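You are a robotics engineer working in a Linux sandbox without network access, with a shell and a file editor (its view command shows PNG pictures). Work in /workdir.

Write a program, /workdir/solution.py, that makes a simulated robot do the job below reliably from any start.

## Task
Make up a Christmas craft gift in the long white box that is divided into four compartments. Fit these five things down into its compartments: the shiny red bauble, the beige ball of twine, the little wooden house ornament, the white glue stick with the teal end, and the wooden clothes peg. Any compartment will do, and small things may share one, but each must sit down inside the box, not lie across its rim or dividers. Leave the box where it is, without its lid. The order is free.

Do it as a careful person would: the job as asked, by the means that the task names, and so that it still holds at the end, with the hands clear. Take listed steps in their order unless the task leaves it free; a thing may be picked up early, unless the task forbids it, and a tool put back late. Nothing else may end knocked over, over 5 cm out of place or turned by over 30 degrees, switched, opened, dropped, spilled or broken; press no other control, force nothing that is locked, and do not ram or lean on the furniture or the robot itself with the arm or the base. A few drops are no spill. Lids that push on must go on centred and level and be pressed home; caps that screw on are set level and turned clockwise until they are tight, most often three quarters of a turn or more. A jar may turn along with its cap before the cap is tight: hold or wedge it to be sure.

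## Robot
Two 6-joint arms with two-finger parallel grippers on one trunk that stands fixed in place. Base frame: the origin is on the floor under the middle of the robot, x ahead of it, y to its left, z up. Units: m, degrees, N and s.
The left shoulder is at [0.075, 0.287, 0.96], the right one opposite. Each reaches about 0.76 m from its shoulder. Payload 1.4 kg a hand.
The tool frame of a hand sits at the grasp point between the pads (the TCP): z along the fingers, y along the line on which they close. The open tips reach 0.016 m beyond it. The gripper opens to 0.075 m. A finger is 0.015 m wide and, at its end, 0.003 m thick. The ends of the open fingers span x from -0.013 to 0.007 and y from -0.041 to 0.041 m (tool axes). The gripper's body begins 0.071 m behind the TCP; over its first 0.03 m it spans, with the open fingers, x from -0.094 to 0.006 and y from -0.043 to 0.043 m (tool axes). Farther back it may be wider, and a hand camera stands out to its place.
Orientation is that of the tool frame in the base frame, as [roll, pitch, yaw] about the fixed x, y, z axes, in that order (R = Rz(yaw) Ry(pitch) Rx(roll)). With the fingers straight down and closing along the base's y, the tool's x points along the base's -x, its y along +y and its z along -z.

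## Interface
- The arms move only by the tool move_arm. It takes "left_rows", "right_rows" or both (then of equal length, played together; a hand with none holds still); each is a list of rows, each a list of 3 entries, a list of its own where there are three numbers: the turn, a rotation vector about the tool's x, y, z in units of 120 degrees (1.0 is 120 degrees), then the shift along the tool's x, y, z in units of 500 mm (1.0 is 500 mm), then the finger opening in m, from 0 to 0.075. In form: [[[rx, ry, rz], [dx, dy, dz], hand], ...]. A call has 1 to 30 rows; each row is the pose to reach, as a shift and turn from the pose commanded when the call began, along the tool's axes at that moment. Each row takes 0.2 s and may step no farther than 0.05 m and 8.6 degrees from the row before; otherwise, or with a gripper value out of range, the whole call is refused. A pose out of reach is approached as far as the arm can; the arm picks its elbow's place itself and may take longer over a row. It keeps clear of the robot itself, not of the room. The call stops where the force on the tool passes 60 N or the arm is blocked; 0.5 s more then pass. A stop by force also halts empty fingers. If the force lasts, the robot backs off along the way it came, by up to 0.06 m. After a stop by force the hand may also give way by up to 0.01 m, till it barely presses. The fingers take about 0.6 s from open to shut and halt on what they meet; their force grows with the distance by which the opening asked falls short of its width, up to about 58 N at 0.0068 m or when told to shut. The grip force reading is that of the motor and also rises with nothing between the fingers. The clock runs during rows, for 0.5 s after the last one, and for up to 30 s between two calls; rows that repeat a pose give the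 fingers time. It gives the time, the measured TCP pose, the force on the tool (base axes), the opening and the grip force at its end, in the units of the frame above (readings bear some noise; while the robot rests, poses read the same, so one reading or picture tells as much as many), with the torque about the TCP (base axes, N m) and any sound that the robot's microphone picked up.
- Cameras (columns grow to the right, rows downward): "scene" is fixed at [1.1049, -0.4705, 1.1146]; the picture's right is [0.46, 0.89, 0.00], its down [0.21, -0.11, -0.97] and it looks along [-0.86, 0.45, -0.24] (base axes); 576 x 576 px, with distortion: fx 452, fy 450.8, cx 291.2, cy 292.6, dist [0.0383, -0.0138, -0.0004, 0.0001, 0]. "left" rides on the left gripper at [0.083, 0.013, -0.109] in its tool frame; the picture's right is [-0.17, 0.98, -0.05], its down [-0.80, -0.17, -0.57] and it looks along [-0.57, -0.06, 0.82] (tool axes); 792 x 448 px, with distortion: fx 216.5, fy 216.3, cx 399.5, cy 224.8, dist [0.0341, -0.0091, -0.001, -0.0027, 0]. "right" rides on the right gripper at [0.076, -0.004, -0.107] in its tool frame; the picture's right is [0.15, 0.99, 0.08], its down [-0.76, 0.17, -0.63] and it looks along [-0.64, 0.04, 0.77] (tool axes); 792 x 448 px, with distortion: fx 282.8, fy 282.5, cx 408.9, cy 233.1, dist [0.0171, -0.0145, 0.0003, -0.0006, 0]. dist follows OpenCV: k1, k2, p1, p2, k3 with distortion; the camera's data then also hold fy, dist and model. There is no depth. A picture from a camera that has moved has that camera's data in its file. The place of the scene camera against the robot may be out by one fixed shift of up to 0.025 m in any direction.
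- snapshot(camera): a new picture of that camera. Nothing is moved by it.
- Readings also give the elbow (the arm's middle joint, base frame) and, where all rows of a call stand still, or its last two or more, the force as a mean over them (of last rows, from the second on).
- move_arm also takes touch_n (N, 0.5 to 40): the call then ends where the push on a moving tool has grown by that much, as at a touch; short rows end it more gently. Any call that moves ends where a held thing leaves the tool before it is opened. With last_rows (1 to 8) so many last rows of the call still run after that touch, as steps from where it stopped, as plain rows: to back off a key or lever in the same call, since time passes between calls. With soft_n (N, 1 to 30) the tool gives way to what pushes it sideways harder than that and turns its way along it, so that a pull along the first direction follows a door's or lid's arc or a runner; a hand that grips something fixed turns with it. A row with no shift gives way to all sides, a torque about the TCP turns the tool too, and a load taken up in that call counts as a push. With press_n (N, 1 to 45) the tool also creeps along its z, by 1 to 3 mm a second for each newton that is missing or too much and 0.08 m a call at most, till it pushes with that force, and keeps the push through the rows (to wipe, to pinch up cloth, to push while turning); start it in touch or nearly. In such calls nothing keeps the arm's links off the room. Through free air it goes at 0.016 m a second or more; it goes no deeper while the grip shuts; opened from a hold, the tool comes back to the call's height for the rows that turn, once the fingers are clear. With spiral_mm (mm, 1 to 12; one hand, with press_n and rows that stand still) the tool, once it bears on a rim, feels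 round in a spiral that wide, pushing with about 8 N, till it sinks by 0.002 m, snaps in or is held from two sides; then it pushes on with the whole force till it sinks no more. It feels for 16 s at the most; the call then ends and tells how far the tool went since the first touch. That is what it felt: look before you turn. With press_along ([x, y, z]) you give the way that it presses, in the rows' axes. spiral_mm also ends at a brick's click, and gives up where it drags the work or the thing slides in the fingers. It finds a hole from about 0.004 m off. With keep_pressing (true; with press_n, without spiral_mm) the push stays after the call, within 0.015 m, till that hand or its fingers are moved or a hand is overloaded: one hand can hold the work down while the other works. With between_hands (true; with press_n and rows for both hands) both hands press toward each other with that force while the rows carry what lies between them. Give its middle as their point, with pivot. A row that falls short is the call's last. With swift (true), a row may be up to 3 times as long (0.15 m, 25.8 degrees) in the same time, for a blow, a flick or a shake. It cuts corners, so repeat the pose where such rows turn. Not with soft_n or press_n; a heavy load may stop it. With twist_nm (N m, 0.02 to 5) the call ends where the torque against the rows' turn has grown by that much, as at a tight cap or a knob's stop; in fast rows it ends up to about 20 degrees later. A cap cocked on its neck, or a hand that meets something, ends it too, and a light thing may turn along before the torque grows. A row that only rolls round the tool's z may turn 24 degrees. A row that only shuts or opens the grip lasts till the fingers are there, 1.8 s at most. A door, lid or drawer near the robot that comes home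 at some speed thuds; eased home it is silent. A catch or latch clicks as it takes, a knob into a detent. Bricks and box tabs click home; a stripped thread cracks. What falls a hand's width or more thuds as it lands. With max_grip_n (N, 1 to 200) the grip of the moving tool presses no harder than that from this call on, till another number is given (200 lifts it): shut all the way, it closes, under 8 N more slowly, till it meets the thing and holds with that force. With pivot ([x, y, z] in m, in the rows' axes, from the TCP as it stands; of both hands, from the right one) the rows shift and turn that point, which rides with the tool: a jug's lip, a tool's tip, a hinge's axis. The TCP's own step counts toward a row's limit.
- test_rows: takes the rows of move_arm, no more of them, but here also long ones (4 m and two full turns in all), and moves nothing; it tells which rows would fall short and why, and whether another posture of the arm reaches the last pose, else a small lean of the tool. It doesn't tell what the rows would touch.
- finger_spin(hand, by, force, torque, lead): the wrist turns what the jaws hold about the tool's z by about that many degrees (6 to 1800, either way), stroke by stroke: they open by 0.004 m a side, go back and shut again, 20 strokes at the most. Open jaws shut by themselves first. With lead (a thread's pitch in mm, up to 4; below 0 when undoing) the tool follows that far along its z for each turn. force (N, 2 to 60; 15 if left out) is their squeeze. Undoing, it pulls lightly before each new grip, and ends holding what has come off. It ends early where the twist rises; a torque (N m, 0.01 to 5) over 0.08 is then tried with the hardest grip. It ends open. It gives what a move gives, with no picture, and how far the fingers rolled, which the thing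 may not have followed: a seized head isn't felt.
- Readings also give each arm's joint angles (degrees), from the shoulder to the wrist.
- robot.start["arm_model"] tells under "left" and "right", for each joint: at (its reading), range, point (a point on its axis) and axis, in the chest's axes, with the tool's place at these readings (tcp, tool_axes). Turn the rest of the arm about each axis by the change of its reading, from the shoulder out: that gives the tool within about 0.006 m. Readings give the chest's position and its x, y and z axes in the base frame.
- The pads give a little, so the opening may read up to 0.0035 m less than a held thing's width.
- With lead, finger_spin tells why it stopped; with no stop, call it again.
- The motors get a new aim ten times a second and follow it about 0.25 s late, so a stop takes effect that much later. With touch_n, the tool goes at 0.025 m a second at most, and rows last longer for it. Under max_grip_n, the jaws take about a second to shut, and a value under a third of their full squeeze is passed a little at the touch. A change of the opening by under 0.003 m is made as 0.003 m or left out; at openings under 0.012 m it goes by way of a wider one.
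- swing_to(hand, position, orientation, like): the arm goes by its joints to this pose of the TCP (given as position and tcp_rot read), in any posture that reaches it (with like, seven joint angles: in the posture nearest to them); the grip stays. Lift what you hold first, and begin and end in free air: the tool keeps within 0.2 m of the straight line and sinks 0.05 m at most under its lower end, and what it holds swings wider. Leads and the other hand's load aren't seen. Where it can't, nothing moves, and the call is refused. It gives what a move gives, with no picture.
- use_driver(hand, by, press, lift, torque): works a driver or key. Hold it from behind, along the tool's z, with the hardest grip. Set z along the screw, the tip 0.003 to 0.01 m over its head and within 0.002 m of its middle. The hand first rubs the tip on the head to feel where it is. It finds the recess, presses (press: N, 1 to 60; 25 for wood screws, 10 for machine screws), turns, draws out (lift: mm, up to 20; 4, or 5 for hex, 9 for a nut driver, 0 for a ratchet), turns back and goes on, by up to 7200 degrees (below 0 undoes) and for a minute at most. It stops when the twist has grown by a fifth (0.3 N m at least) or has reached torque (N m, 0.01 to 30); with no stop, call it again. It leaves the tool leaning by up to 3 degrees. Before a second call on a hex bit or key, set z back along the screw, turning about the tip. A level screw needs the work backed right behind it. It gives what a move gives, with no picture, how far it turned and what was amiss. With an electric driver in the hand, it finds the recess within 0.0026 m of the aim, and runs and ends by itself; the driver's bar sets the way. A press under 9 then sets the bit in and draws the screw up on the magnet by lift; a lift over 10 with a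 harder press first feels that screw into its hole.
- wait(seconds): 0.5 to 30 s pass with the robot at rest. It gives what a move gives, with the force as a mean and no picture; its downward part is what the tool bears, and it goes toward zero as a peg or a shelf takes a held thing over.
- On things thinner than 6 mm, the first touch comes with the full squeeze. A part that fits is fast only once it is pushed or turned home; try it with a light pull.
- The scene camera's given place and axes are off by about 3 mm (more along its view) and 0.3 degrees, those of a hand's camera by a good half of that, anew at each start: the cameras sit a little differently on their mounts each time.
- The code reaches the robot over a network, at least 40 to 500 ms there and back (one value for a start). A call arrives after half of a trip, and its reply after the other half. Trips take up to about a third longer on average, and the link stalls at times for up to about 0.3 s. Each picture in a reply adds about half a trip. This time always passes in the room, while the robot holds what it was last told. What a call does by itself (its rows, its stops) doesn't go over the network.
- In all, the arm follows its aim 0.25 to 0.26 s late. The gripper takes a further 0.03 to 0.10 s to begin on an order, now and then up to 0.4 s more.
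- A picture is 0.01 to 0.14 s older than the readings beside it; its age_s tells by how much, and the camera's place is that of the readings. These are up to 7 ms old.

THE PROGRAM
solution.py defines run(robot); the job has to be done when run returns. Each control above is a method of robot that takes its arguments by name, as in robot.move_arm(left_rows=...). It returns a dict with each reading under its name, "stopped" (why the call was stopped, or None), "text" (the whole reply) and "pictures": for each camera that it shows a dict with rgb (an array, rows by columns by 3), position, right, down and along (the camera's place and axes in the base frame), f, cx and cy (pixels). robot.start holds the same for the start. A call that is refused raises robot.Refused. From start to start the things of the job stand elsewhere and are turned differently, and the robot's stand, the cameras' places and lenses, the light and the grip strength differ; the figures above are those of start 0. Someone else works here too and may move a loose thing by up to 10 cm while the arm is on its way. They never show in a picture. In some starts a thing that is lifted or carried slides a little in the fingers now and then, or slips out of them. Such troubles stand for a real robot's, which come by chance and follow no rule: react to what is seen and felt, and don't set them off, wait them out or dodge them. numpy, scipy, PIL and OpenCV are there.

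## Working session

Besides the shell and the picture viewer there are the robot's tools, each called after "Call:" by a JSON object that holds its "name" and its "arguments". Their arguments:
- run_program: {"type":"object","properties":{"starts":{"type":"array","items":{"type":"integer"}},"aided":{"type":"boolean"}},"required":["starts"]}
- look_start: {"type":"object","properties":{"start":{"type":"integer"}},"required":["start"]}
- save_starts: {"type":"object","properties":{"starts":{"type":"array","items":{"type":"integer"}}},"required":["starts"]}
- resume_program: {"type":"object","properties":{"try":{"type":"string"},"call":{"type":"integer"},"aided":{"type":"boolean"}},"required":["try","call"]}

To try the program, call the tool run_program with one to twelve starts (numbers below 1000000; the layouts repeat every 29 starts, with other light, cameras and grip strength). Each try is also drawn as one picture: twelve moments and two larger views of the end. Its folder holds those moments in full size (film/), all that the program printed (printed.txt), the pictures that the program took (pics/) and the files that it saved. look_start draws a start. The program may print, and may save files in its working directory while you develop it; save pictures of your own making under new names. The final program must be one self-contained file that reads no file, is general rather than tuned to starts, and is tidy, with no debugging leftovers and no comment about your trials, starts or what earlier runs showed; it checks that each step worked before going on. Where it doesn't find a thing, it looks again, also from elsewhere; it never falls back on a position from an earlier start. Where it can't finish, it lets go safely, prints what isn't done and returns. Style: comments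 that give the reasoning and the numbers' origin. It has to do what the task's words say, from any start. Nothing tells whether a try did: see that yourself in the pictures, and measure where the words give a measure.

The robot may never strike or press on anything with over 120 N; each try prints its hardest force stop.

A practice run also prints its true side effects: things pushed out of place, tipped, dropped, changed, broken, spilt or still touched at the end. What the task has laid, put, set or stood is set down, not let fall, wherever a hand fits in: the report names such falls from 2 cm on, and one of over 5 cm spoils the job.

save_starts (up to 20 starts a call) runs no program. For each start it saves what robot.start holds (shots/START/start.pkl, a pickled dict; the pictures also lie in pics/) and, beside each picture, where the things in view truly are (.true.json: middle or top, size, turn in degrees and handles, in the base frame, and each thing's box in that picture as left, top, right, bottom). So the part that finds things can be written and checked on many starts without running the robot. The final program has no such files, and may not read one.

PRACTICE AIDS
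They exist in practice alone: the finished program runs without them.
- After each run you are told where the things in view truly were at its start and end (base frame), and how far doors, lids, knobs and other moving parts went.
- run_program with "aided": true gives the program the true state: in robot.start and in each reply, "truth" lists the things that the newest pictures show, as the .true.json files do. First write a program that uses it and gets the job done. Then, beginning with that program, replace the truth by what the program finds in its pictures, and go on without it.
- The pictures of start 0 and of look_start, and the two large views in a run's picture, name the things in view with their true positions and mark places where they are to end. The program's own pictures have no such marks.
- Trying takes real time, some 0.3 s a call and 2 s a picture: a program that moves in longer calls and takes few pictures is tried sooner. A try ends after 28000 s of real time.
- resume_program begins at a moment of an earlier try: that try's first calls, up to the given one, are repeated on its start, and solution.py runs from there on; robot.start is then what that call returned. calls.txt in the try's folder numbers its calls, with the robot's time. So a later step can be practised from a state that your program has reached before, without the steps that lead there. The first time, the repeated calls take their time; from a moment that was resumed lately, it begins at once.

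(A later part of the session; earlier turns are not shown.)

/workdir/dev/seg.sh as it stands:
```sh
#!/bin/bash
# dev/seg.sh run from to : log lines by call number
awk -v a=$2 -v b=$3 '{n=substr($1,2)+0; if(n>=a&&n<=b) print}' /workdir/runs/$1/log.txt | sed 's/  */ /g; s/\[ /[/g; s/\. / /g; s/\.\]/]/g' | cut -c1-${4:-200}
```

```bash
cd /workdir && dev/seg.sh 025_start123 44 67 130 | grep -v PLAN
```

```text
[44 102s] mv r at [-91.4 7.1 60.1] err [-0.9 -0.9 -2.7] F [-11.5, -8.5, -0.8] gap 12.2 trim [1.8 1.4 3.2] j3 42
[45 103s] mv r at [-88.9 8.6 56.2] err [1.7 0.6 3.3] F [1.3, 0.0, 0.7] gap 12.2 trim [2.2 1.7 4.9] j3 42
[46 103s] mv r at [-89.2 8 43.8] err [1.4 0 0.8] F [0.2, -0.6, 2.7] gap 12.2 trim [1.5 1.5 2.8] j3 44
[47 104s] mv r at [-91.6 7 30.9] err [-0.9 -1 -2.2] F [-2.6, -1.9, 0.9] gap 12.2 trim [1 1.6 2.3] j3 46
[48 105s] mv r at [-90.2 7.9 24.8] err [0.6 -0.1 1.5] F [-9.5, -6.5, 1.3] gap 12.2 trim [1.4 1.9 3.7] j3 47
[49 106s] mv r at [-90.7 7.7 22 ] err [0.1 -0.3 -1.2] F [-6.5, -4.9, 0.4] gap 12.2 trim [1.1 2 2.7] j3 46
[49 106s] lower () miss [-0.1 0.3 1.2]
[50 107s] grip 20.2 gap 20.1 0.1 at [-90.5 7.9 22.1]
[51 109s] grip 16.8 gap 17.0 0.0 at [-90 8.3 22.4]
[52 110s] mv r at [-96.4 7 67.7] err [1.4 0 0.4] F [1.0, 0.7, -2.5] gap 17.0 trim [1.1 2.1 3.5] j3 42
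[53 112s] mv r at [-95.3 7.4 128 ] err [1.1 0.4 -5.5] F [-3.1, -1.9, -3.2] gap 17.0 trim [1.1 2.1 3.5] j3 31
[54 115s] mv r at [-95.8 6.7 159.4] err [0.3 2.1 0.6] F [8.7, 5.0, 2.0] gap 74.8 trim [1.1 2.1 3.5] j3 56
[55 115s] pic 55 right tilt 29 cant -9 lean 28
[55 115s] box in pic 55 False 0.01 seen 0.81 [613.1 -28.8 766 ] -3.0
[55 115s] find clothes peg [55] (0.042, 0.75) -> 0.96 [-90.3 14.1 8 ] rpy[0 0 -74] 0s
[56 133s] mv r at [-53.3 -237.3 159.6] err [2.4 3.4 2.9] F [1.8, 0.1, -0.1] gap 74.8 trim [1.1 2.1 3.5] j3 37
[57 133s] pic 57 right tilt 13 cant -0 lean 13
[57 133s] box in pic 57 False 0.01 seen 0.87 [613.1 -28.8 766 ] -3.0
[57 133s] find glue stick [57] (0.02, 0.45) -> 1.28 [-12.5 -239.2 11.1] rpy[-0 0 1] 0s
[57 133s] find glue stick [57] (0.02, 0.45) -> 1.28 [-12.5 -239.2 11.1] rpy[-0 0 1] 0s
[57 133s] revise 0s R0 risk 1.9 pick tilt 13 cant 0 lean 13 sk[0 -0] grasp [-9.4 0 10.8] place tilt 21 cant -2 lean 21 spot [-100 
[58 136s] mv r at [-21.5 -237.8 130.5] err [2.5 1.7 -1.8] F [3.4, 0.7, 0.0] gap 44.9 trim [1.1 2.1 3.5] j3 28
[59 137s] mv r at [-21.5 -237.7 108.4] err [0.7 0.5 -2.8] F [7.0, 1.1, 0.5] gap 44.9 trim [1.1 2.1 3.5] j3 29
[60 138s] mv r at [-22.8 -236.3 91.6] err [-0 2.4 -0.5] F [12.2, 1.6, 0.9] gap 44.9 trim [0.8 1.9 5.2] j3 33
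[61 139s] mv r at [-24.3 -239.8 71.5] err [-0.9 -0.7 -1.2] F [-15.0, -1.8, -0.7] gap 44.9 trim [0.8 0.9 5.5] j3 37
[62 140s] mv r at [-26 -240.3 54.3] err [-1.9 -0.8 0.7] F [6.6, 1.2, -0.4] gap 44.9 trim [1.1 1.2 6.3] j3 40
[62 140s] lower (0.022,) miss [2 0.8 -0.6]
[63 141s] mv r at [-20.2 -239 59 ] err [3.9 0.5 5.5] F [10.0, 0.0, -0.9] gap 44.9 trim [1.9 1.5 6 ] j3 38
[64 142s] mv r at [-26.6 -239.1 55.8] err [-2.6 0.4 2.3] F [15.0, 1.3, -0.8] gap 44.9 trim [0.3 1.4 6 ] j3 42
[65 143s] mv r at [-25.5 -239 58.9] err [-1.4 0.5 5.4] F [2.0, -0.4, 0.5] gap 44.9 trim [1.4 1.1 6 ] j3 41
[66 143s] pic 66 right tilt 13 cant -0 lean 13
[66 143s] box in pic 66 False 0.04 seen 0.46 [613.1 -28.8 766 ] -3.0
[66 143s] find glue stick [66] (0.02, 0.45) -> 1.22 [-11.8 -239.8 11.2] rpy[-0 0 2] 0s
[66 143s] find glue stick [57, 66] (0.02, 0.45) -> 1.25 [-11.8 -239.7 10.9] rpy[-0 0 2] 0s
[66 143s] revise 0s R0 risk 2.0 pick tilt 13 cant 0 lean 13 sk[0 -0] grasp [-9.4 0 10.8] place tilt 21 cant -2 lean 21 spot [-100 
[67 145s] mv r at [-24 -239.3 59.3] err [-0.6 0.6 6 ] F [-4.7, -1.2, -0.5] gap 44.9 trim [1.9 0.9 6 ] j3 41
```

Call:
{"name": "run_program", "arguments": {"starts": [89,92,95,96,97,98], "aided": true}}

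```text
start 89: the program ran to its end; ended at 1500 s after 595 calls; force stops 0; side effects: twine on the floor; picture: runs/026_start89/film.png
truly, at the start (base frame, m): boxed bauble middle [0.433, -0.257, 0.79], turned -97.0 degrees; divided bauble box middle [0.537, -0.044, 0.791], turned -166.0 degrees; ball of twine middle [0.429, 0.22, 0.788], turned -5.0 degrees; wooden house ornament middle [0.585, 0.241, 0.804], turned 20.0 degrees; glue stick middle [0.56, -0.288, 0.77], turned -86.0 degrees; clothes peg middle [0.388, -0.2, 0.763], turned 89.0 degrees
truly, at the end (base frame, m): boxed bauble middle [0.435, -0.062, 0.785], turned 12.0 degrees; divided bauble box middle [0.535, -0.04, 0.791], turned -165.0 degrees; wooden house ornament middle [0.488, -0.035, 0.792], turned 27.0 degrees; glue stick middle [0.509, -0.048, 0.774], turned 13.0 degrees; clothes peg middle [0.584, -0.031, 0.768], turned -75.0 degrees
truly, parts that move: left table drawer slides from 0 (shut) to 320 (open) mm: 0 at the start, 0 to 0 on the way, 0 at the end; right table drawer slides from 0 (shut) to 320 (open) mm: 0 at the start, 0 to 0 on the way, 0 at the end; green fold-out ornament cover turns from 0 (shut) to 355 (open) degrees: -0 at the start, -0 to -0 on the way, -0 at the end; brown fold-out ornament cover turns from 0 (shut) to 355 (open) degrees: 354.7 at the start, 354.7 to 354.7 on the way, 354.7 at the end
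The clothes peg: DEV DROP at [-180.3 -108.9  131.5].
The glue stick: DEV DROP at [ -46.  -239.1  106.5].
The red bauble: DEV DROP at [ -62.1 -117.4  142.6].
The ball of twine: DEV DROP at [ 12.3 199.4 146.6].
The ball of twine: it is not where it was.
The ball of twine: it is not where it was.
The wooden house: DEV DROP at [105.8 264.9 145.4].
Not done: the ball of twine is not in the box.

start 92: the program ran to its end; ended at 1211 s after 487 calls; force stops 0; side effects: none; picture: runs/026_start92/film.png
truly, at the start (base frame, m): boxed bauble middle [0.378, -0.33, 0.791], turned -97.0 degrees; divided bauble box middle [0.476, -0.086, 0.793], turned 8.0 degrees; ball of twine middle [0.397, 0.159, 0.79], turned 134.0 degrees; wooden house ornament middle [0.578, 0.118, 0.806], turned 150.0 degrees; glue stick middle [0.522, -0.362, 0.772], turned -100.0 degrees; clothes peg middle [0.32, -0.238, 0.765], turned -173.0 degrees; green fold-out ornament cover middle [0.611, -0.35, 0.762], turned to -0.0 degrees (shut 0.0, open 355.0); small green fold-out paper ornament middle [0.604, -0.372, 0.761], turned -148.0 degrees; right table drawer middle [0.485, -0.359, 0.654], slid to 0.0 (shut 0.0, open 0.32)
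truly, at the end (base frame, m): boxed bauble middle [0.383, -0.088, 0.79], turned -173.0 degrees; divided bauble box middle [0.483, -0.079, 0.793], turned 10.0 degrees; ball of twine middle [0.579, -0.051, 0.795], turned 102.0 degrees; wooden house ornament middle [0.451, -0.093, 0.797], turned 4.0 degrees; glue stick middle [0.455, -0.072, 0.776], turned 26.0 degrees; clothes peg middle [0.521, -0.095, 0.769], turned -80.0 degrees; right table drawer middle [0.485, -0.359, 0.654], slid to 0.0 (shut 0.0, open 0.32)
truly, parts that move: green fold-out ornament cover turns from 0 (shut) to 355 (open) degrees: -0 at the start, -0 to -0 on the way, -0 at the end; right table drawer slides from 0 (shut) to 320 (open) mm: 0 at the start, 0 to 0 on the way, 0 at the end; left table drawer slides from 0 (shut) to 320 (open) mm: 0 at the start, 0 to 0 on the way, 0 at the end; battery candle key slides from 0 (shut) to 2 (open) mm: -0 at the start, -0 to -0 on the way, -0 at the end; brown fold-out ornament cover turns from 0 (shut) to 355 (open) degrees: 354.7 at the start, 354.7 to 354.7 on the way, 354.7 at the end
The clothes peg: DEV DROP at [-184.2 -127.7   88.1].
The glue stick: DEV DROP at [-23.3 -19.7 137.9].
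The red bauble: DEV DROP at [-99.1 -56.7 145.5].
The ball of twine: DEV DROP at [-43.8 246.3  99.4].
The wooden house: DEV DROP at [126.2 192.8 150.2].
The wooden house: the fingers did not get down beside it.
All five things sit in the box's compartments.

start 95: the program ran to its end; ended at 1838 s after 585 calls; force stops 0; side effects: none; picture: runs/026_start95/film.png
truly, at the start (base frame, m): boxed bauble middle [0.415, -0.211, 0.799], turned -90.0 degrees; divided bauble box middle [0.517, 0.05, 0.801], turned 167.0 degrees; ball of twine middle [0.383, 0.287, 0.798], turned -53.0 degrees; wooden house ornament middle [0.649, 0.223, 0.814], turned -99.0 degrees; glue stick middle [0.559, -0.239, 0.78], turned -94.0 degrees; clothes peg middle [0.332, -0.06, 0.773], turned 106.0 degrees
truly, at the end (base frame, m): boxed bauble middle [0.484, 0.078, 0.814], turned -79.0 degrees; divided bauble box middle [0.507, 0.04, 0.801], turned 165.0 degrees; ball of twine middle [0.543, 0.041, 0.802], turned 36.0 degrees; wooden house ornament middle [0.415, 0.068, 0.807], turned 154.0 degrees; glue stick middle [0.409, 0.067, 0.784], turned 167.0 degrees; clothes peg middle [0.426, 0.052, 0.777], turned -103.0 degrees
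truly, parts that move: left table drawer slides from 0 (shut) to 320 (open) mm: 0 at the start, 0 to 0 on the way, 0 at the end; green fold-out ornament cover turns from 0 (shut) to 355 (open) degrees: -0 at the start, -0 to -0 on the way, -0 at the end; right table drawer slides from 0 (shut) to 320 (open) mm: 0 at the start, 0 to 0 on the way, 0 at the end; brown fold-out ornament cover turns from 0 (shut) to 355 (open) degrees: 354.7 at the start, 354.7 to 354.7 on the way, 354.7 at the end; battery candle key slides from 0 (shut) to 2 (open) mm: -0 at the start, -0 to -0 on the way, -0 at the end
The clothes peg: DEV DROP at [ -9.7 -41.7 132.7].
The glue stick: DEV DROP at [  23.  -125.3  138.6].
The red bauble: DEV DROP at [-30.8  -6.5 149.9].
The ball of twine: DEV DROP at [-52.5 136.5 160.7].
The wooden house: DEV DROP at [ 99.7  69.4 141.4].
The wooden house: it is not where it was.
Not done: the wooden house is not in the box.

start 96: the program ran to its end; ended at 977 s after 432 calls; force stops 0; side effects: none; picture: runs/026_start96/film.png
truly, at the start (base frame, m): boxed bauble middle [0.403, -0.267, 0.789], turned -94.0 degrees; divided bauble box middle [0.515, -0.052, 0.791], turned 83.0 degrees; ball of twine middle [0.414, 0.292, 0.788], turned -134.0 degrees; wooden house ornament middle [0.519, 0.286, 0.804], turned 90.0 degrees; glue stick middle [0.532, -0.287, 0.77], turned -100.0 degrees; clothes peg middle [0.375, -0.154, 0.763], turned 154.0 degrees; right table drawer middle [0.512, -0.292, 0.651], slid to 0.0 (shut 0.0, open 0.32); green fold-out ornament cover middle [0.633, -0.284, 0.76], turned to -0.0 degrees (shut 0.0, open 355.0); small green fold-out paper ornament middle [0.632, -0.308, 0.759], turned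 -130.0 degrees
truly, at the end (base frame, m): boxed bauble middle [0.532, 0.046, 0.786], turned 84.0 degrees; divided bauble box middle [0.517, -0.052, 0.791], turned 83.0 degrees; ball of twine middle [0.523, -0.02, 0.792], turned 112.0 degrees; wooden house ornament middle [0.511, -0.076, 0.785], turned 66.0 degrees; glue stick middle [0.506, -0.16, 0.774], turned -98.0 degrees; clothes peg middle [0.501, -0.071, 0.767], turned 174.0 degrees
truly, parts that move: right table drawer slides from 0 (shut) to 320 (open) mm: 0 at the start, 0 to 0 on the way, 0 at the end; green fold-out ornament cover turns from 0 (shut) to 355 (open) degrees: -0 at the start, -0 to -0 on the way, -0 at the end; left table drawer slides from 0 (shut) to 320 (open) mm: 0 at the start, 0 to 0 on the way, 0 at the end; battery candle key slides from 0 (shut) to 2 (open) mm: -0 at the start, -0 to -0 on the way, -0 at the end; brown fold-out ornament cover turns from 0 (shut) to 355 (open) degrees: 354.7 at the start, 354.7 to 354.7 on the way, 354.7 at the end
The clothes peg: DEV DROP at [-113.7  137.9  112. ].
The glue stick: DEV DROP at [-191.4  -38.6  141.4].
The red bauble: DEV DROP at [-201.5   91.7  123.5].
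The ball of twine: the left arm stopped: stopped in row 9 (left hand): the held thing left the tool; the commanded pose is now the measured one.
The wooden house: DEV DROP at [340.9  41.  128.1].
All five things sit in the box's compartments.

start 97: the program ran to its end; ended at 1226 s after 449 calls; force stops 0; side effects: twine on the floor; picture: runs/026_start97/film.png
truly, at the start (base frame, m): boxed bauble middle [0.473, -0.249, 0.794], turned -89.0 degrees; divided bauble box middle [0.502, -0.036, 0.795], turned 93.0 degrees; ball of twine middle [0.592, 0.147, 0.792], turned 156.0 degrees; wooden house ornament middle [0.601, 0.303, 0.808], turned 103.0 degrees; glue stick middle [0.605, -0.258, 0.774], turned -102.0 degrees; clothes peg middle [0.403, -0.234, 0.767], turned -92.0 degrees
truly, at the end (base frame, m): boxed bauble middle [0.496, -0.144, 0.81], turned -81.0 degrees; divided bauble box middle [0.502, -0.035, 0.795], turned 95.0 degrees; ball of twine middle [0.428, -0.091, 0.033], turned 84.0 degrees; wooden house ornament middle [0.501, 0.008, 0.799], turned -95.0 degrees; glue stick middle [0.5, -0.007, 0.778], turned -71.0 degrees; clothes peg middle [0.532, -0.133, 0.771], turned -133.0 degrees
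truly, parts that move: left table drawer slides from 0 (shut) to 320 (open) mm: 0 at the start, 0 to 0 on the way, 0 at the end; right table drawer slides from 0 (shut) to 320 (open) mm: 0 at the start, 0 to 0 on the way, 0 at the end; green fold-out ornament cover turns from 0 (shut) to 355 (open) degrees: -0 at the start, -0 to -0 on the way, -0 at the end; battery candle key slides from 0 (shut) to 2 (open) mm: -0 at the start, -0 to -0 on the way, -0 at the end
The clothes peg: DEV DROP at [ 67.1  -9.1 143.7].
The glue stick: DEV DROP at [162.4  56.3 127.9].
The red bauble: DEV DROP at [114.  -36.3 148.8].
The ball of twine: DEV DROP at [-157.7   60.8  143.7].
The wooden house: DEV DROP at [-261.9   92.4  148.4].
Not done: the ball of twine is not in the box.

start 98: the program ran to its end; ended at 766 s after 333 calls; force stops 0; side effects: none; picture: runs/026_start98/film.png
truly, at the start (base frame, m): boxed bauble middle [0.433, -0.267, 0.785], turned -92.0 degrees; divided bauble box middle [0.608, -0.039, 0.786], turned 123.0 degrees; ball of twine middle [0.395, 0.195, 0.783], turned 160.0 degrees; wooden house ornament middle [0.557, 0.217, 0.8], turned 52.0 degrees; glue stick middle [0.56, -0.279, 0.766], turned -80.0 degrees; clothes peg middle [0.411, -0.113, 0.759], turned 0.0 degrees
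truly, at the end (base frame, m): boxed bauble middle [0.622, -0.065, 0.78], turned -57.0 degrees; divided bauble box middle [0.607, -0.037, 0.786], turned 123.0 degrees; ball of twine middle [0.555, 0.048, 0.787], turned -145.0 degrees; wooden house ornament middle [0.618, -0.007, 0.804], turned 74.0 degrees; glue stick middle [0.58, -0.006, 0.77], turned -48.0 degrees; clothes peg middle [0.659, -0.141, 0.763], turned 41.0 degrees
truly, parts that move: left table drawer slides from 0 (shut) to 320 (open) mm: 0 at the start, 0 to 0 on the way, 0 at the end; right table drawer slides from 0 (shut) to 320 (open) mm: 0 at the start, 0 to 0 on the way, 0 at the end; green fold-out ornament cover turns from 0 (shut) to 355 (open) degrees: -0 at the start, -0 to -0 on the way, -0 at the end; brown fold-out ornament cover turns from 0 (shut) to 355 (open) degrees: 354.7 at the start, 354.7 to 354.7 on the way, 354.7 at the end
The clothes peg: DEV DROP at [ -52.7 -145.   140.9].
The glue stick: DEV DROP at [ 127.5 -119.8  136.9].
The red bauble: DEV DROP at [  77.5 -173.2  145. ].
The ball of twine: DEV DROP at [-251.    -9.2  150.8].
The wooden house: DEV DROP at [-244.4  103.4  143.5].
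All five things sit in the box's compartments.
```

```bash
cd /workdir && dev/seg.sh 025_start123 17 44 130 | grep -E "box in|held|mv r|grip" | tail -28; echo; for d in runs/01[5689]_* runs/02[1456]_*; do grep -H "box in pic.*False" $d/log.txt | sed -E 's/ +/ /g; s/runs.//; s/.log.txt//' | cut -c1-75; done
```

```text
[18 71s] mv r at [-229.6 -47.7 153.5] err [-0.8 -1.6 -2.8] F [4.5, 4.2, 1.8] gap 75.1 trim [0 0 0] j3 75
[19 71s] box in pic 19 True 0.48 seen 0.91 [613.4 -28.6 766.6] -2.9
[20 75s] mv r at [-228.9 -47.2 133.6] err [-0.1 -0.7 0.1] F [-3.9, -2.4, 0.5] gap 33.7 trim [0 0 0] j3 79
[21 76s] mv r at [-228 -44.6 112.9] err [0.5 -0.5 -1.4] F [-1.2, -1.0, 2.7] gap 33.7 trim [0 0.3 -0.1] j3 81
[22 77s] mv r at [-228 -41.5 94.7] err [0.1 0.1 -0.6] F [1.1, 0.0, 1.5] gap 33.7 trim [-0.1 0.5 0.8] j3 83
[23 78s] mv r at [-228.1 -39 76.4] err [-0.3 0.1 0.2] F [-0.1, 0.1, 1.2] gap 33.7 trim [-0.2 0.5 1.1] j3 85
[24 78s] mv r at [-227.7 -35.6 57.3] err [-0.2 1 0.2] F [0.4, 0.1, 1.2] gap 33.7 trim [-0.1 0.5 1 ] j3 86
[25 79s] mv r at [-228.3 -33 37.2] err [-1.1 1.2 -0.8] F [-0.4, -0.9, 2.5] gap 33.7 trim [0 0 0.9] j3 88
[26 80s] mv r at [-227.9 -33.4 37.7] err [-0.8 0.7 -0.3] F [1.4, 0.4, 1.0] gap 33.7 trim [0.4 -0.5 1.4] j3 88
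[27 80s] box in pic 27 True 0.44 seen 0.61 [613.1 -28.8 766 ] -3.0
[28 82s] mv r at [-227.4 -35 38.4] err [-0.6 -0.5 0.4] F [-0.8, -0.5, 0.5] gap 33.7 trim [0.8 -0.8 1.4] j3 88
[29 83s] mv r at [-227.6 -35.1 28.8] err [-0.6 -0.3 0.7] F [-0.2, 0.0, 2.7] gap 33.7 trim [1 -0.6 1.2] j3 89
[30 84s] mv r at [-227.9 -35 16.8] err [-1.1 -0.6 -0.9] F [1.3, 1.0, 2.7] gap 33.7 trim [1.2 -0.4 0.8] j3 90
[31 86s] grip 0.0 gap 12.2 16.3 at [-227.6 -35 15.9]
[32 90s] mv r at [-227.7 -35.8 132 ] err [-0.2 -0.8 -0.8] F [-0.1, 0.2, -2.7] gap 12.2 trim [1.7 -0.2 1.3] j3 76
[33 92s] mv r at [-88.4 8.3 135.4] err [2.4 0.3 0.7] F [-6.7, -4.3, 0.0] gap 12.2 trim [1.7 -0.2 1.3] j3 21
[34 93s] mv r at [-89.2 8.7 111.4] err [0.4 0.5 -6.6] F [4.2, 3.2, -0.3] gap 12.2 trim [1.7 -0.2 1.3] j3 24
[35 94s] mv r at [-93 5.7 90.4] err [-2.2 -2.3 -10.3] F [5.8, 3.9, 0.0] gap 12.2 trim [1.6 -0.5 5.3] j3 30
[36 95s] mv r at [-90.6 7.9 103.9] err [0.2 -0.1 3.2] F [-2.3, -1.2, -1.1] gap 12.2 trim [2.5 0.4 8 ] j3 33
[37 95s] box in pic 37 True 0.52 seen 0.70 [613.1 -28.8 766 ] -3.0
[37 95s] held clothes peg [-88.7 7.4 91.1] rpy[10 3 -80] ray [-0.2 7 -7.1]
[38 96s] mv r at [-90.3 7.2 105.6] err [0.5 -0.8 4.9] F [-11.8, -7.6, -2.1] gap 12.2 trim [2.4 0.5 8 ] j3 33
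[39 97s] mv r at [-90.1 8 102.3] err [0.7 -0 1.6] F [5.8, 4.7, 1.5] gap 12.2 trim [2.2 0.8 5 ] j3 33
[40 98s] mv r at [-91.4 7.4 88.3] err [-1.2 -0.6 -4.2] F [6.5, 5.2, 1.1] gap 12.2 trim [1.9 0.9 4.1] j3 36
[41 99s] mv r at [-89.6 7.6 83.7] err [0.7 -0.4 1.1] F [3.0, 1.8, 1.3] gap 12.2 trim [2.5 1.1 6.6] j3 37
[42 100s] mv r at [-88 8.9 82 ] err [2.3 1 9.3] F [0.3, 0.1, 1.8] gap 12.2 trim [2.2 1.2 5.9] j3 38
[43 101s] mv r at [-91.8 6.7 67.7] err [-1.4 -1.3 -4.9] F [-1.5, -0.7, -0.4] gap 12.2 trim [1.2 1 0.2] j3 40
[44 102s] mv r at [-91.4 7.1 60.1] err [-0.9 -0.9 -2.7] F [-11.5, -8.5, -0.8] gap 12.2 trim [1.8 1.4 3.2] j3 42

015_start17:[152 410s] box in pic 152 False 0.28 seen 0.48 [603.1 -40.3 770
016_start17:[94 199s] box in pic 94 False 0.37 seen 0.46 [601.7 -40.7 768. 
018_start54:[263 500s] box in pic 263 False 0.24 seen 0.36 [600.4 56.7 759.
019_start71:[148 303s] box in pic 148 False 0.32 seen 0.79 [616.6 -65.6 759
019_start71:[152 308s] box in pic 152 False 0.28 seen 0.70 [616.6 -65.6 759
019_start94:[17 37s] box in pic 15 False 0.09 seen 0.90 [611.2 -36.5 766.1]
021_start102:[8 11s] box in pic 8 False 0.00 seen 0.84 [557.6 -50.9 754.4] 
021_start105:[206 393s] box in pic 206 False 0.20 seen 0.21 [571.6 -50.1 76
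025_start113:[375 1030s] box in pic 375 False 0.20 seen 0.21 [550. 46.8 775
025_start123:[55 115s] box in pic 55 False 0.01 seen 0.81 [613.1 -28.8 766.
025_start123:[57 133s] box in pic 57 False 0.01 seen 0.87 [613.1 -28.8 766.
025_start123:[66 143s] box in pic 66 False 0.04 seen 0.46 [613.1 -28.8 766.
025_start123:[85 167s] box in pic 85 False 0.01 seen 0.71 [613.1 -28.8 766.
025_start123:[94 185s] box in pic 94 False 0.02 seen 0.21 [613.1 -28.8 766.
026_start95:[237 536s] box in pic 237 False 0.00 seen 0.39 [500.4 48.8 774.
026_start95:[274 593s] box in pic 274 False -0.04 seen 0.63 [513.5 57.7 774
026_start95:[303 642s] box in pic 303 False 0.04 seen 0.55 [513. 55. 774.2]
026_start95:[307 671s] box in pic 307 False 0.10 seen 0.26 [513. 55. 774.2]
026_start95:[317 689s] box in pic 317 False 0.06 seen 0.20 [511.9 55.1 773.
026_start95:[414 937s] box in pic 414 False 0.00 seen 0.46 [497.2 40. 774.4
026_start95:[560 1674s] box in pic 560 False 0.16 seen 0.44 [497.5 42.7 774
026_start96:[429 968s] box in pic 429 False 0.43 seen 0.21 [509.7 -51.9 762
026_start96:[431 971s] box in pic 431 False 0.41 seen 0.49 [509.7 -51.9 762
```

```bash
cd /workdir && grep -E "twine" runs/026_start89/log.txt | sed -E 's/ +/ /g' | cut -c1-150 | head -24; echo; grep -E "house|grip" runs/026_start95/log.txt | sed -E 's/ +/ /g' | cut -c1-150 | sed -n '/house: DEV/,$p' | head -40
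```

```text
[17 38s] find ball of twine [8, 6, 4, 2, 17, 15, 13, 11] () -> 1.11 [-42.7 282.1 29. ] rpy[ -0. 0. -12.] ERR [-1.7 -0.2 -0.7] 3s
[215 497s] find ball of twine [215] (0.02, 0.45) -> 0.88 [-38. 278.3 28.9] rpy[ -0. -0. -19.] ERR [-1. -0.8 -0.8] 0s
[215 497s] find ball of twine [215] (0.02, 0.45) -> 0.88 [-38. 278.4 28.9] rpy[ -0. -0. -21.] ERR [-0.9 -0.7 -0.8] 0s
[219 503s] find ball of twine [219] (0.02, 0.45) -> 0.75 [-36.9 279.5 29.5] rpy[ -0. -0. -16.] ERR [ 0.1 0.4 -0.2] 0s
[219 503s] find ball of twine [215, 219] (0.02, 0.45) -> 0.79 [-36.9 279.5 29.2] rpy[ -0. -0. -18.] ERR [ 0.1 0.5 -0.5] 0s
[232 524s] PRINT The ball of twine: DEV DROP at [ 12.3 199.4 146.6].
[236 532s] find ball of twine [236] (0.042, 0.75) -> 0.18 [ 18.3 202.8 145.4] rpy[ 3. 1. -28.] ERR [1505.1 -944.1 875.7] 0s
[236 532s] find ball of twine [236] (0.126, 0.75) -> 0.30 [ 18.3 202.8 145.4] rpy[ 3. 1. -28.] ERR [1505.1 -944.1 875.7] 1s
[239 537s] find ball of twine [239] (0.042, 0.75) -> 0.21 [ 18.4 202.8 145.4] rpy[ 3. 1. -28.] ERR [1505.2 -944.1 875.7] 0s
[239 537s] find ball of twine [239] (0.126, 0.75) -> 0.32 [ 18.4 202.8 145.4] rpy[ 3. 1. -28.] ERR [1505.2 -944.1 875.7] 1s
[241 541s] find ball of twine [241] (0.042, 0.75) -> 0.17 [ 18.3 202.8 145.4] rpy[ 3. 1. -28.] ERR [1505.1 -944.1 875.7] 0s
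[241 541s] find ball of twine [241] (0.126, 0.75) -> 0.31 [ 18.3 202.8 145.4] rpy[ 3. 1. -28.] ERR [1505.1 -944.1 875.7] 1s
[241 541s] find ball of twine [236, 239, 241] (0.168,) -> 0.37 [ 18.3 202.8 145.4] rpy[ 3. 1. -28.] ERR [1505.1 -944.1 875.7] 4s
[259 583s] find ball of twine [250, 248, 246, 244, 259, 257, 255, 253] () -> 0.20 [312.5 240.7 29.3] rpy[ -0. 0. -17.] ERR [1799.3 -906.2 759.6] 4s
[262 595s] find ball of twine [262] (0.042, 0.75) -> 0.56 [312.8 241.1 29.3] rpy[ -0. 0. -17.] ERR [1799.6 -905.8 759.6] 0s
[262 595s] find ball of twine [262] (0.126, 0.75) -> 0.51 [312.8 241.1 29.3] rpy[ -0. 0. -17.] ERR [1799.6 -905.8 759.6] 1s
[264 598s] find ball of twine [264] (0.042, 0.75) -> 0.46 [312.9 240.8 29.3] rpy[ -0. 0. -17.] ERR [1799.7 -906.1 759.6] 0s
[264 598s] find ball of twine [264] (0.126, 0.75) -> 0.59 [312.9 240.8 29.3] rpy[ -0. 0. -17.] ERR [1799.7 -906.1 759.6] 1s
[266 602s] find ball of twine [266] (0.042, 0.75) -> 0.41 [312.9 240.8 29.3] rpy[ -0. 0. -17.] ERR [1799.7 -906.1 759.6] 0s
[266 602s] find ball of twine [266] (0.126, 0.75) -> 0.49 [312.9 240.8 29.3] rpy[ -0. 0. -17.] ERR [1799.7 -906.1 759.6] 1s
[266 602s] find ball of twine [262, 264, 266] (0.168,) -> 0.30 [312.9 240.8 29.3] rpy[ -0. 0. -17.] ERR [1799.7 -906.1 759.6] 2s
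[279 631s] find ball of twine [272, 270, 268, 279, 277, 275] () -> 0.35 [-113.7 259.6 32.6] rpy[178. 90. 156.] ERR [1373.2 -887.4 762.8] 14s
[282 653s] find ball of twine [282] (0.042, 0.75) -> 0.22 [-113.8 259.8 32.6] rpy[178. 90. 156.] ERR [1373.1 -887.2 762.8] 0s
[282 653s] find ball of twine [282] (0.126, 0.75) -> 0.45 [-113.8 259.8 32.6] rpy[178. 90. 156.] ERR [1373.1 -887.2 762.8] 1s

[299 636s] PRINT The wooden house: DEV DROP at [ 99.7 69.4 141.4].
[303 642s] find wooden house [303] (0.042, 0.75) -> 0.31 [106.1 73.3 140.5] rpy[ 3. 1. -97.] ERR [-110.9 -88.4 145.2] 5s
[303 642s] find wooden house [303] (0.126, 0.75) -> 0.36 [106.1 73.3 140.5] rpy[ 3. 1. -97.] ERR [-110.9 -88.4 145.2] 7s
[305 658s] find wooden house [305] (0.042, 0.75) -> 0.51 [106.1 73.3 140.5] rpy[ 3. 1. -97.] ERR [-110.9 -88.4 145.2] 5s
[305 658s] find wooden house [305] (0.126, 0.75) -> 0.80 [193.5 158.3 11.9] rpy[90. -0. 80.] ERR [-3.7 -3.2 -1.9] 1s
[307 671s] find wooden house [307] (0.02, 0.45) -> 0.82 [173.5 150.1 12.9] rpy[90. -0. 78.] ERR [-23.7 -12.1 -0.9] 1s
[307 671s] find wooden house [307] (0.02, 0.45) -> 0.84 [172.2 150.4 13.6] rpy[90. -0. 78.] ERR [-25.1 -11.7 -0.2] 0s
[314 681s] find wooden house [314] (0.02, 0.45) -> 0.62 [189.2 159.3 14.6] rpy[90. 0. 77.] ERR [-8.2 -3.4 0.8] 1s
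[314 681s] find wooden house [307, 314] (0.02, 0.45) -> 0.42 [189.2 159.3 14.6] rpy[90. 0. 77.] ERR [-8.2 -3.4 0.8] 3s
[317 689s] find wooden house [317] (0.02, 0.45) -> 0.47 [193.4 162.2 12.8] rpy[90. 0. 74.] ERR [-4.1 -1.3 -1. ] 1s
[317 689s] find wooden house [307, 314, 317] (0.02, 0.45) -> 0.35 [193.4 162.2 12.8] rpy[90. 0. 74.] ERR [-4.1 -1.3 -1. ] 4s
[325 706s] grip 0.0 gap 47.5 16.3 at [184.3 169.2 14.5]
[333 723s] held wooden house [-92.1 19.9 110.5] rpy[ 97. -9. -21.] ERR [2.9 7.3 0.5] ray [-3.7 -9. -2.2]
[337 728s] held wooden house [-105. 4.5 101.6] rpy[ 97. -6. -19.] ERR [4. 7.6 1.8] ray [-3.7 -9. -2.1]
[355 750s] held wooden house [-101. 4.9 105.1] rpy[ 78. -6. -22.] ERR [1.7 3.4 6.4] ray [-4.3 -8.8 -1.9]
[361 763s] held wooden house [-97.3 -11.2 95.6] rpy[ 97. -8. 165.] ERR [-0.9 -0.6 4.7] ray [ 2.2 8.5 -4.8]
[364 767s] held wooden house [-95.3 -18.8 101.2] rpy[ 98. -4. 171.] ERR [-1.5 -1. 4.9] ray [ 1.6 8.6 -4.9]
[375 784s] grip 54.6 gap 47.7 0.2 at [-100.4 -32. 51.2]
[376 786s] grip 44.4 gap 46.4 16.0 at [-100.4 -32. 51.3]
[378 789s] grip 54.6 gap 51.3 0.1 at [-100.4 -31.1 59. ]
[379 790s] grip 48.0 gap 48.4 0.1 at [-100.1 -31.6 60. ]
[381 792s] grip 54.6 gap 54.3 0.0 at [-100.5 -31.4 68.7]
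[382 794s] grip 51.0 gap 51.5 0.0 at [-100.9 -31.7 68.7]
[386 798s] find wooden house [386] (0.042, 0.75) -> 0.39 [-95.6 -20.3 46.4] rpy[ 98. -4. 171.] ERR [ 1.5 -5.2 5.2] 5s
[386 798s] find wooden house [386] (0.126, 0.75) -> 0.43 [-95.6 -20.3 46.4] rpy[ 98. -4. 171.] ERR [ 1.5 -5.2 5.2] 9s
[388 814s] find wooden house [388] (0.042, 0.75) -> 0.61 [-95.6 -20.3 46.4] rpy[ 98. -4. 171.] ERR [ 1.5 -5.2 5.2] 5s
[388 814s] find wooden house [388] (0.126, 0.75) -> 0.61 [-95.6 -20.3 46.4] rpy[ 98. -4. 171.] ERR [ 1.5 -5.2 5.2] 9s
[390 831s] find wooden house [390] (0.042, 0.75) -> 0.39 [-95.6 -20.3 46.4] rpy[ 98. -4. 171.] ERR [ 1.5 -5.2 5.2] 5s
[390 831s] find wooden house [390] (0.126, 0.75) -> 0.42 [-95.6 -20.3 46.4] rpy[ 98. -4. 171.] ERR [ 1.5 -5.2 5.2] 9s
[390 831s] find wooden house [386, 388, 390] (0.168,) -> 0.31 [-95.6 -20.3 46.4] rpy[ 98. -4. 171.] ERR [ 1.5 -5.2 5.2] 32s
[407 891s] find wooden house [398, 396, 394, 392, 407, 405, 403, 401] () -> 0.37 [145.4 291.5 29.6] rpy[ -0. -0. -168.] ERR [239.9 287.9 9.3] 20s
[410 920s] find wooden house [410] (0.042, 0.75) -> 0.42 [145.4 291.5 29.6] rpy[ -0. -0. -168.] ERR [239.9 288. 9.3] 2s
[410 920s] find wooden house [410] (0.126, 0.75) -> 0.39 [145.4 291.5 29.6] rpy[ -0. -0. -168.] ERR [239.9 288. 9.3] 4s
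[412 928s] find wooden house [412] (0.042, 0.75) -> 0.56 [145.4 291.5 29.6] rpy[ -0. -0. -168.] ERR [239.9 287.9 9.3] 2s
[412 928s] find wooden house [412] (0.126, 0.75) -> 0.56 [145.4 291.5 29.6] rpy[ -0. -0. -168.] ERR [239.9 287.9 9.3] 4s
[414 937s] find wooden house [414] (0.042, 0.75) -> 0.42 [145.4 291.5 29.6] rpy[ -0. -0. -168.] ERR [239.9 287.9 9.3] 2s
[414 937s] find wooden house [414] (0.126, 0.75) -> 0.46 [145.4 291.5 29.6] rpy[ -0. -0. -168.] ERR [239.9 287.9 9.3] 4s
[414 937s] find wooden house [410, 412, 414] (0.168,) -> 0.47 [145.4 291.5 29.6] rpy[ -0. -0. -168.] ERR [239.9 287.9 9.3] 15s
[427 982s] find wooden house [420, 418, 416, 427, 425, 423] () -> 0.31 [-98.5 -11.9 18.9] rpy[ -90. 0. -145.] ERR [ 7. -31.1 -19.9] 101s
[430 1021s] find wooden house [430] (0.042, 0.75) -> 0.63 [-98.5 -11.9 18.9] rpy[ -90. 0. -145.] ERR [ 7. -31.1 -19.9] 6s
```

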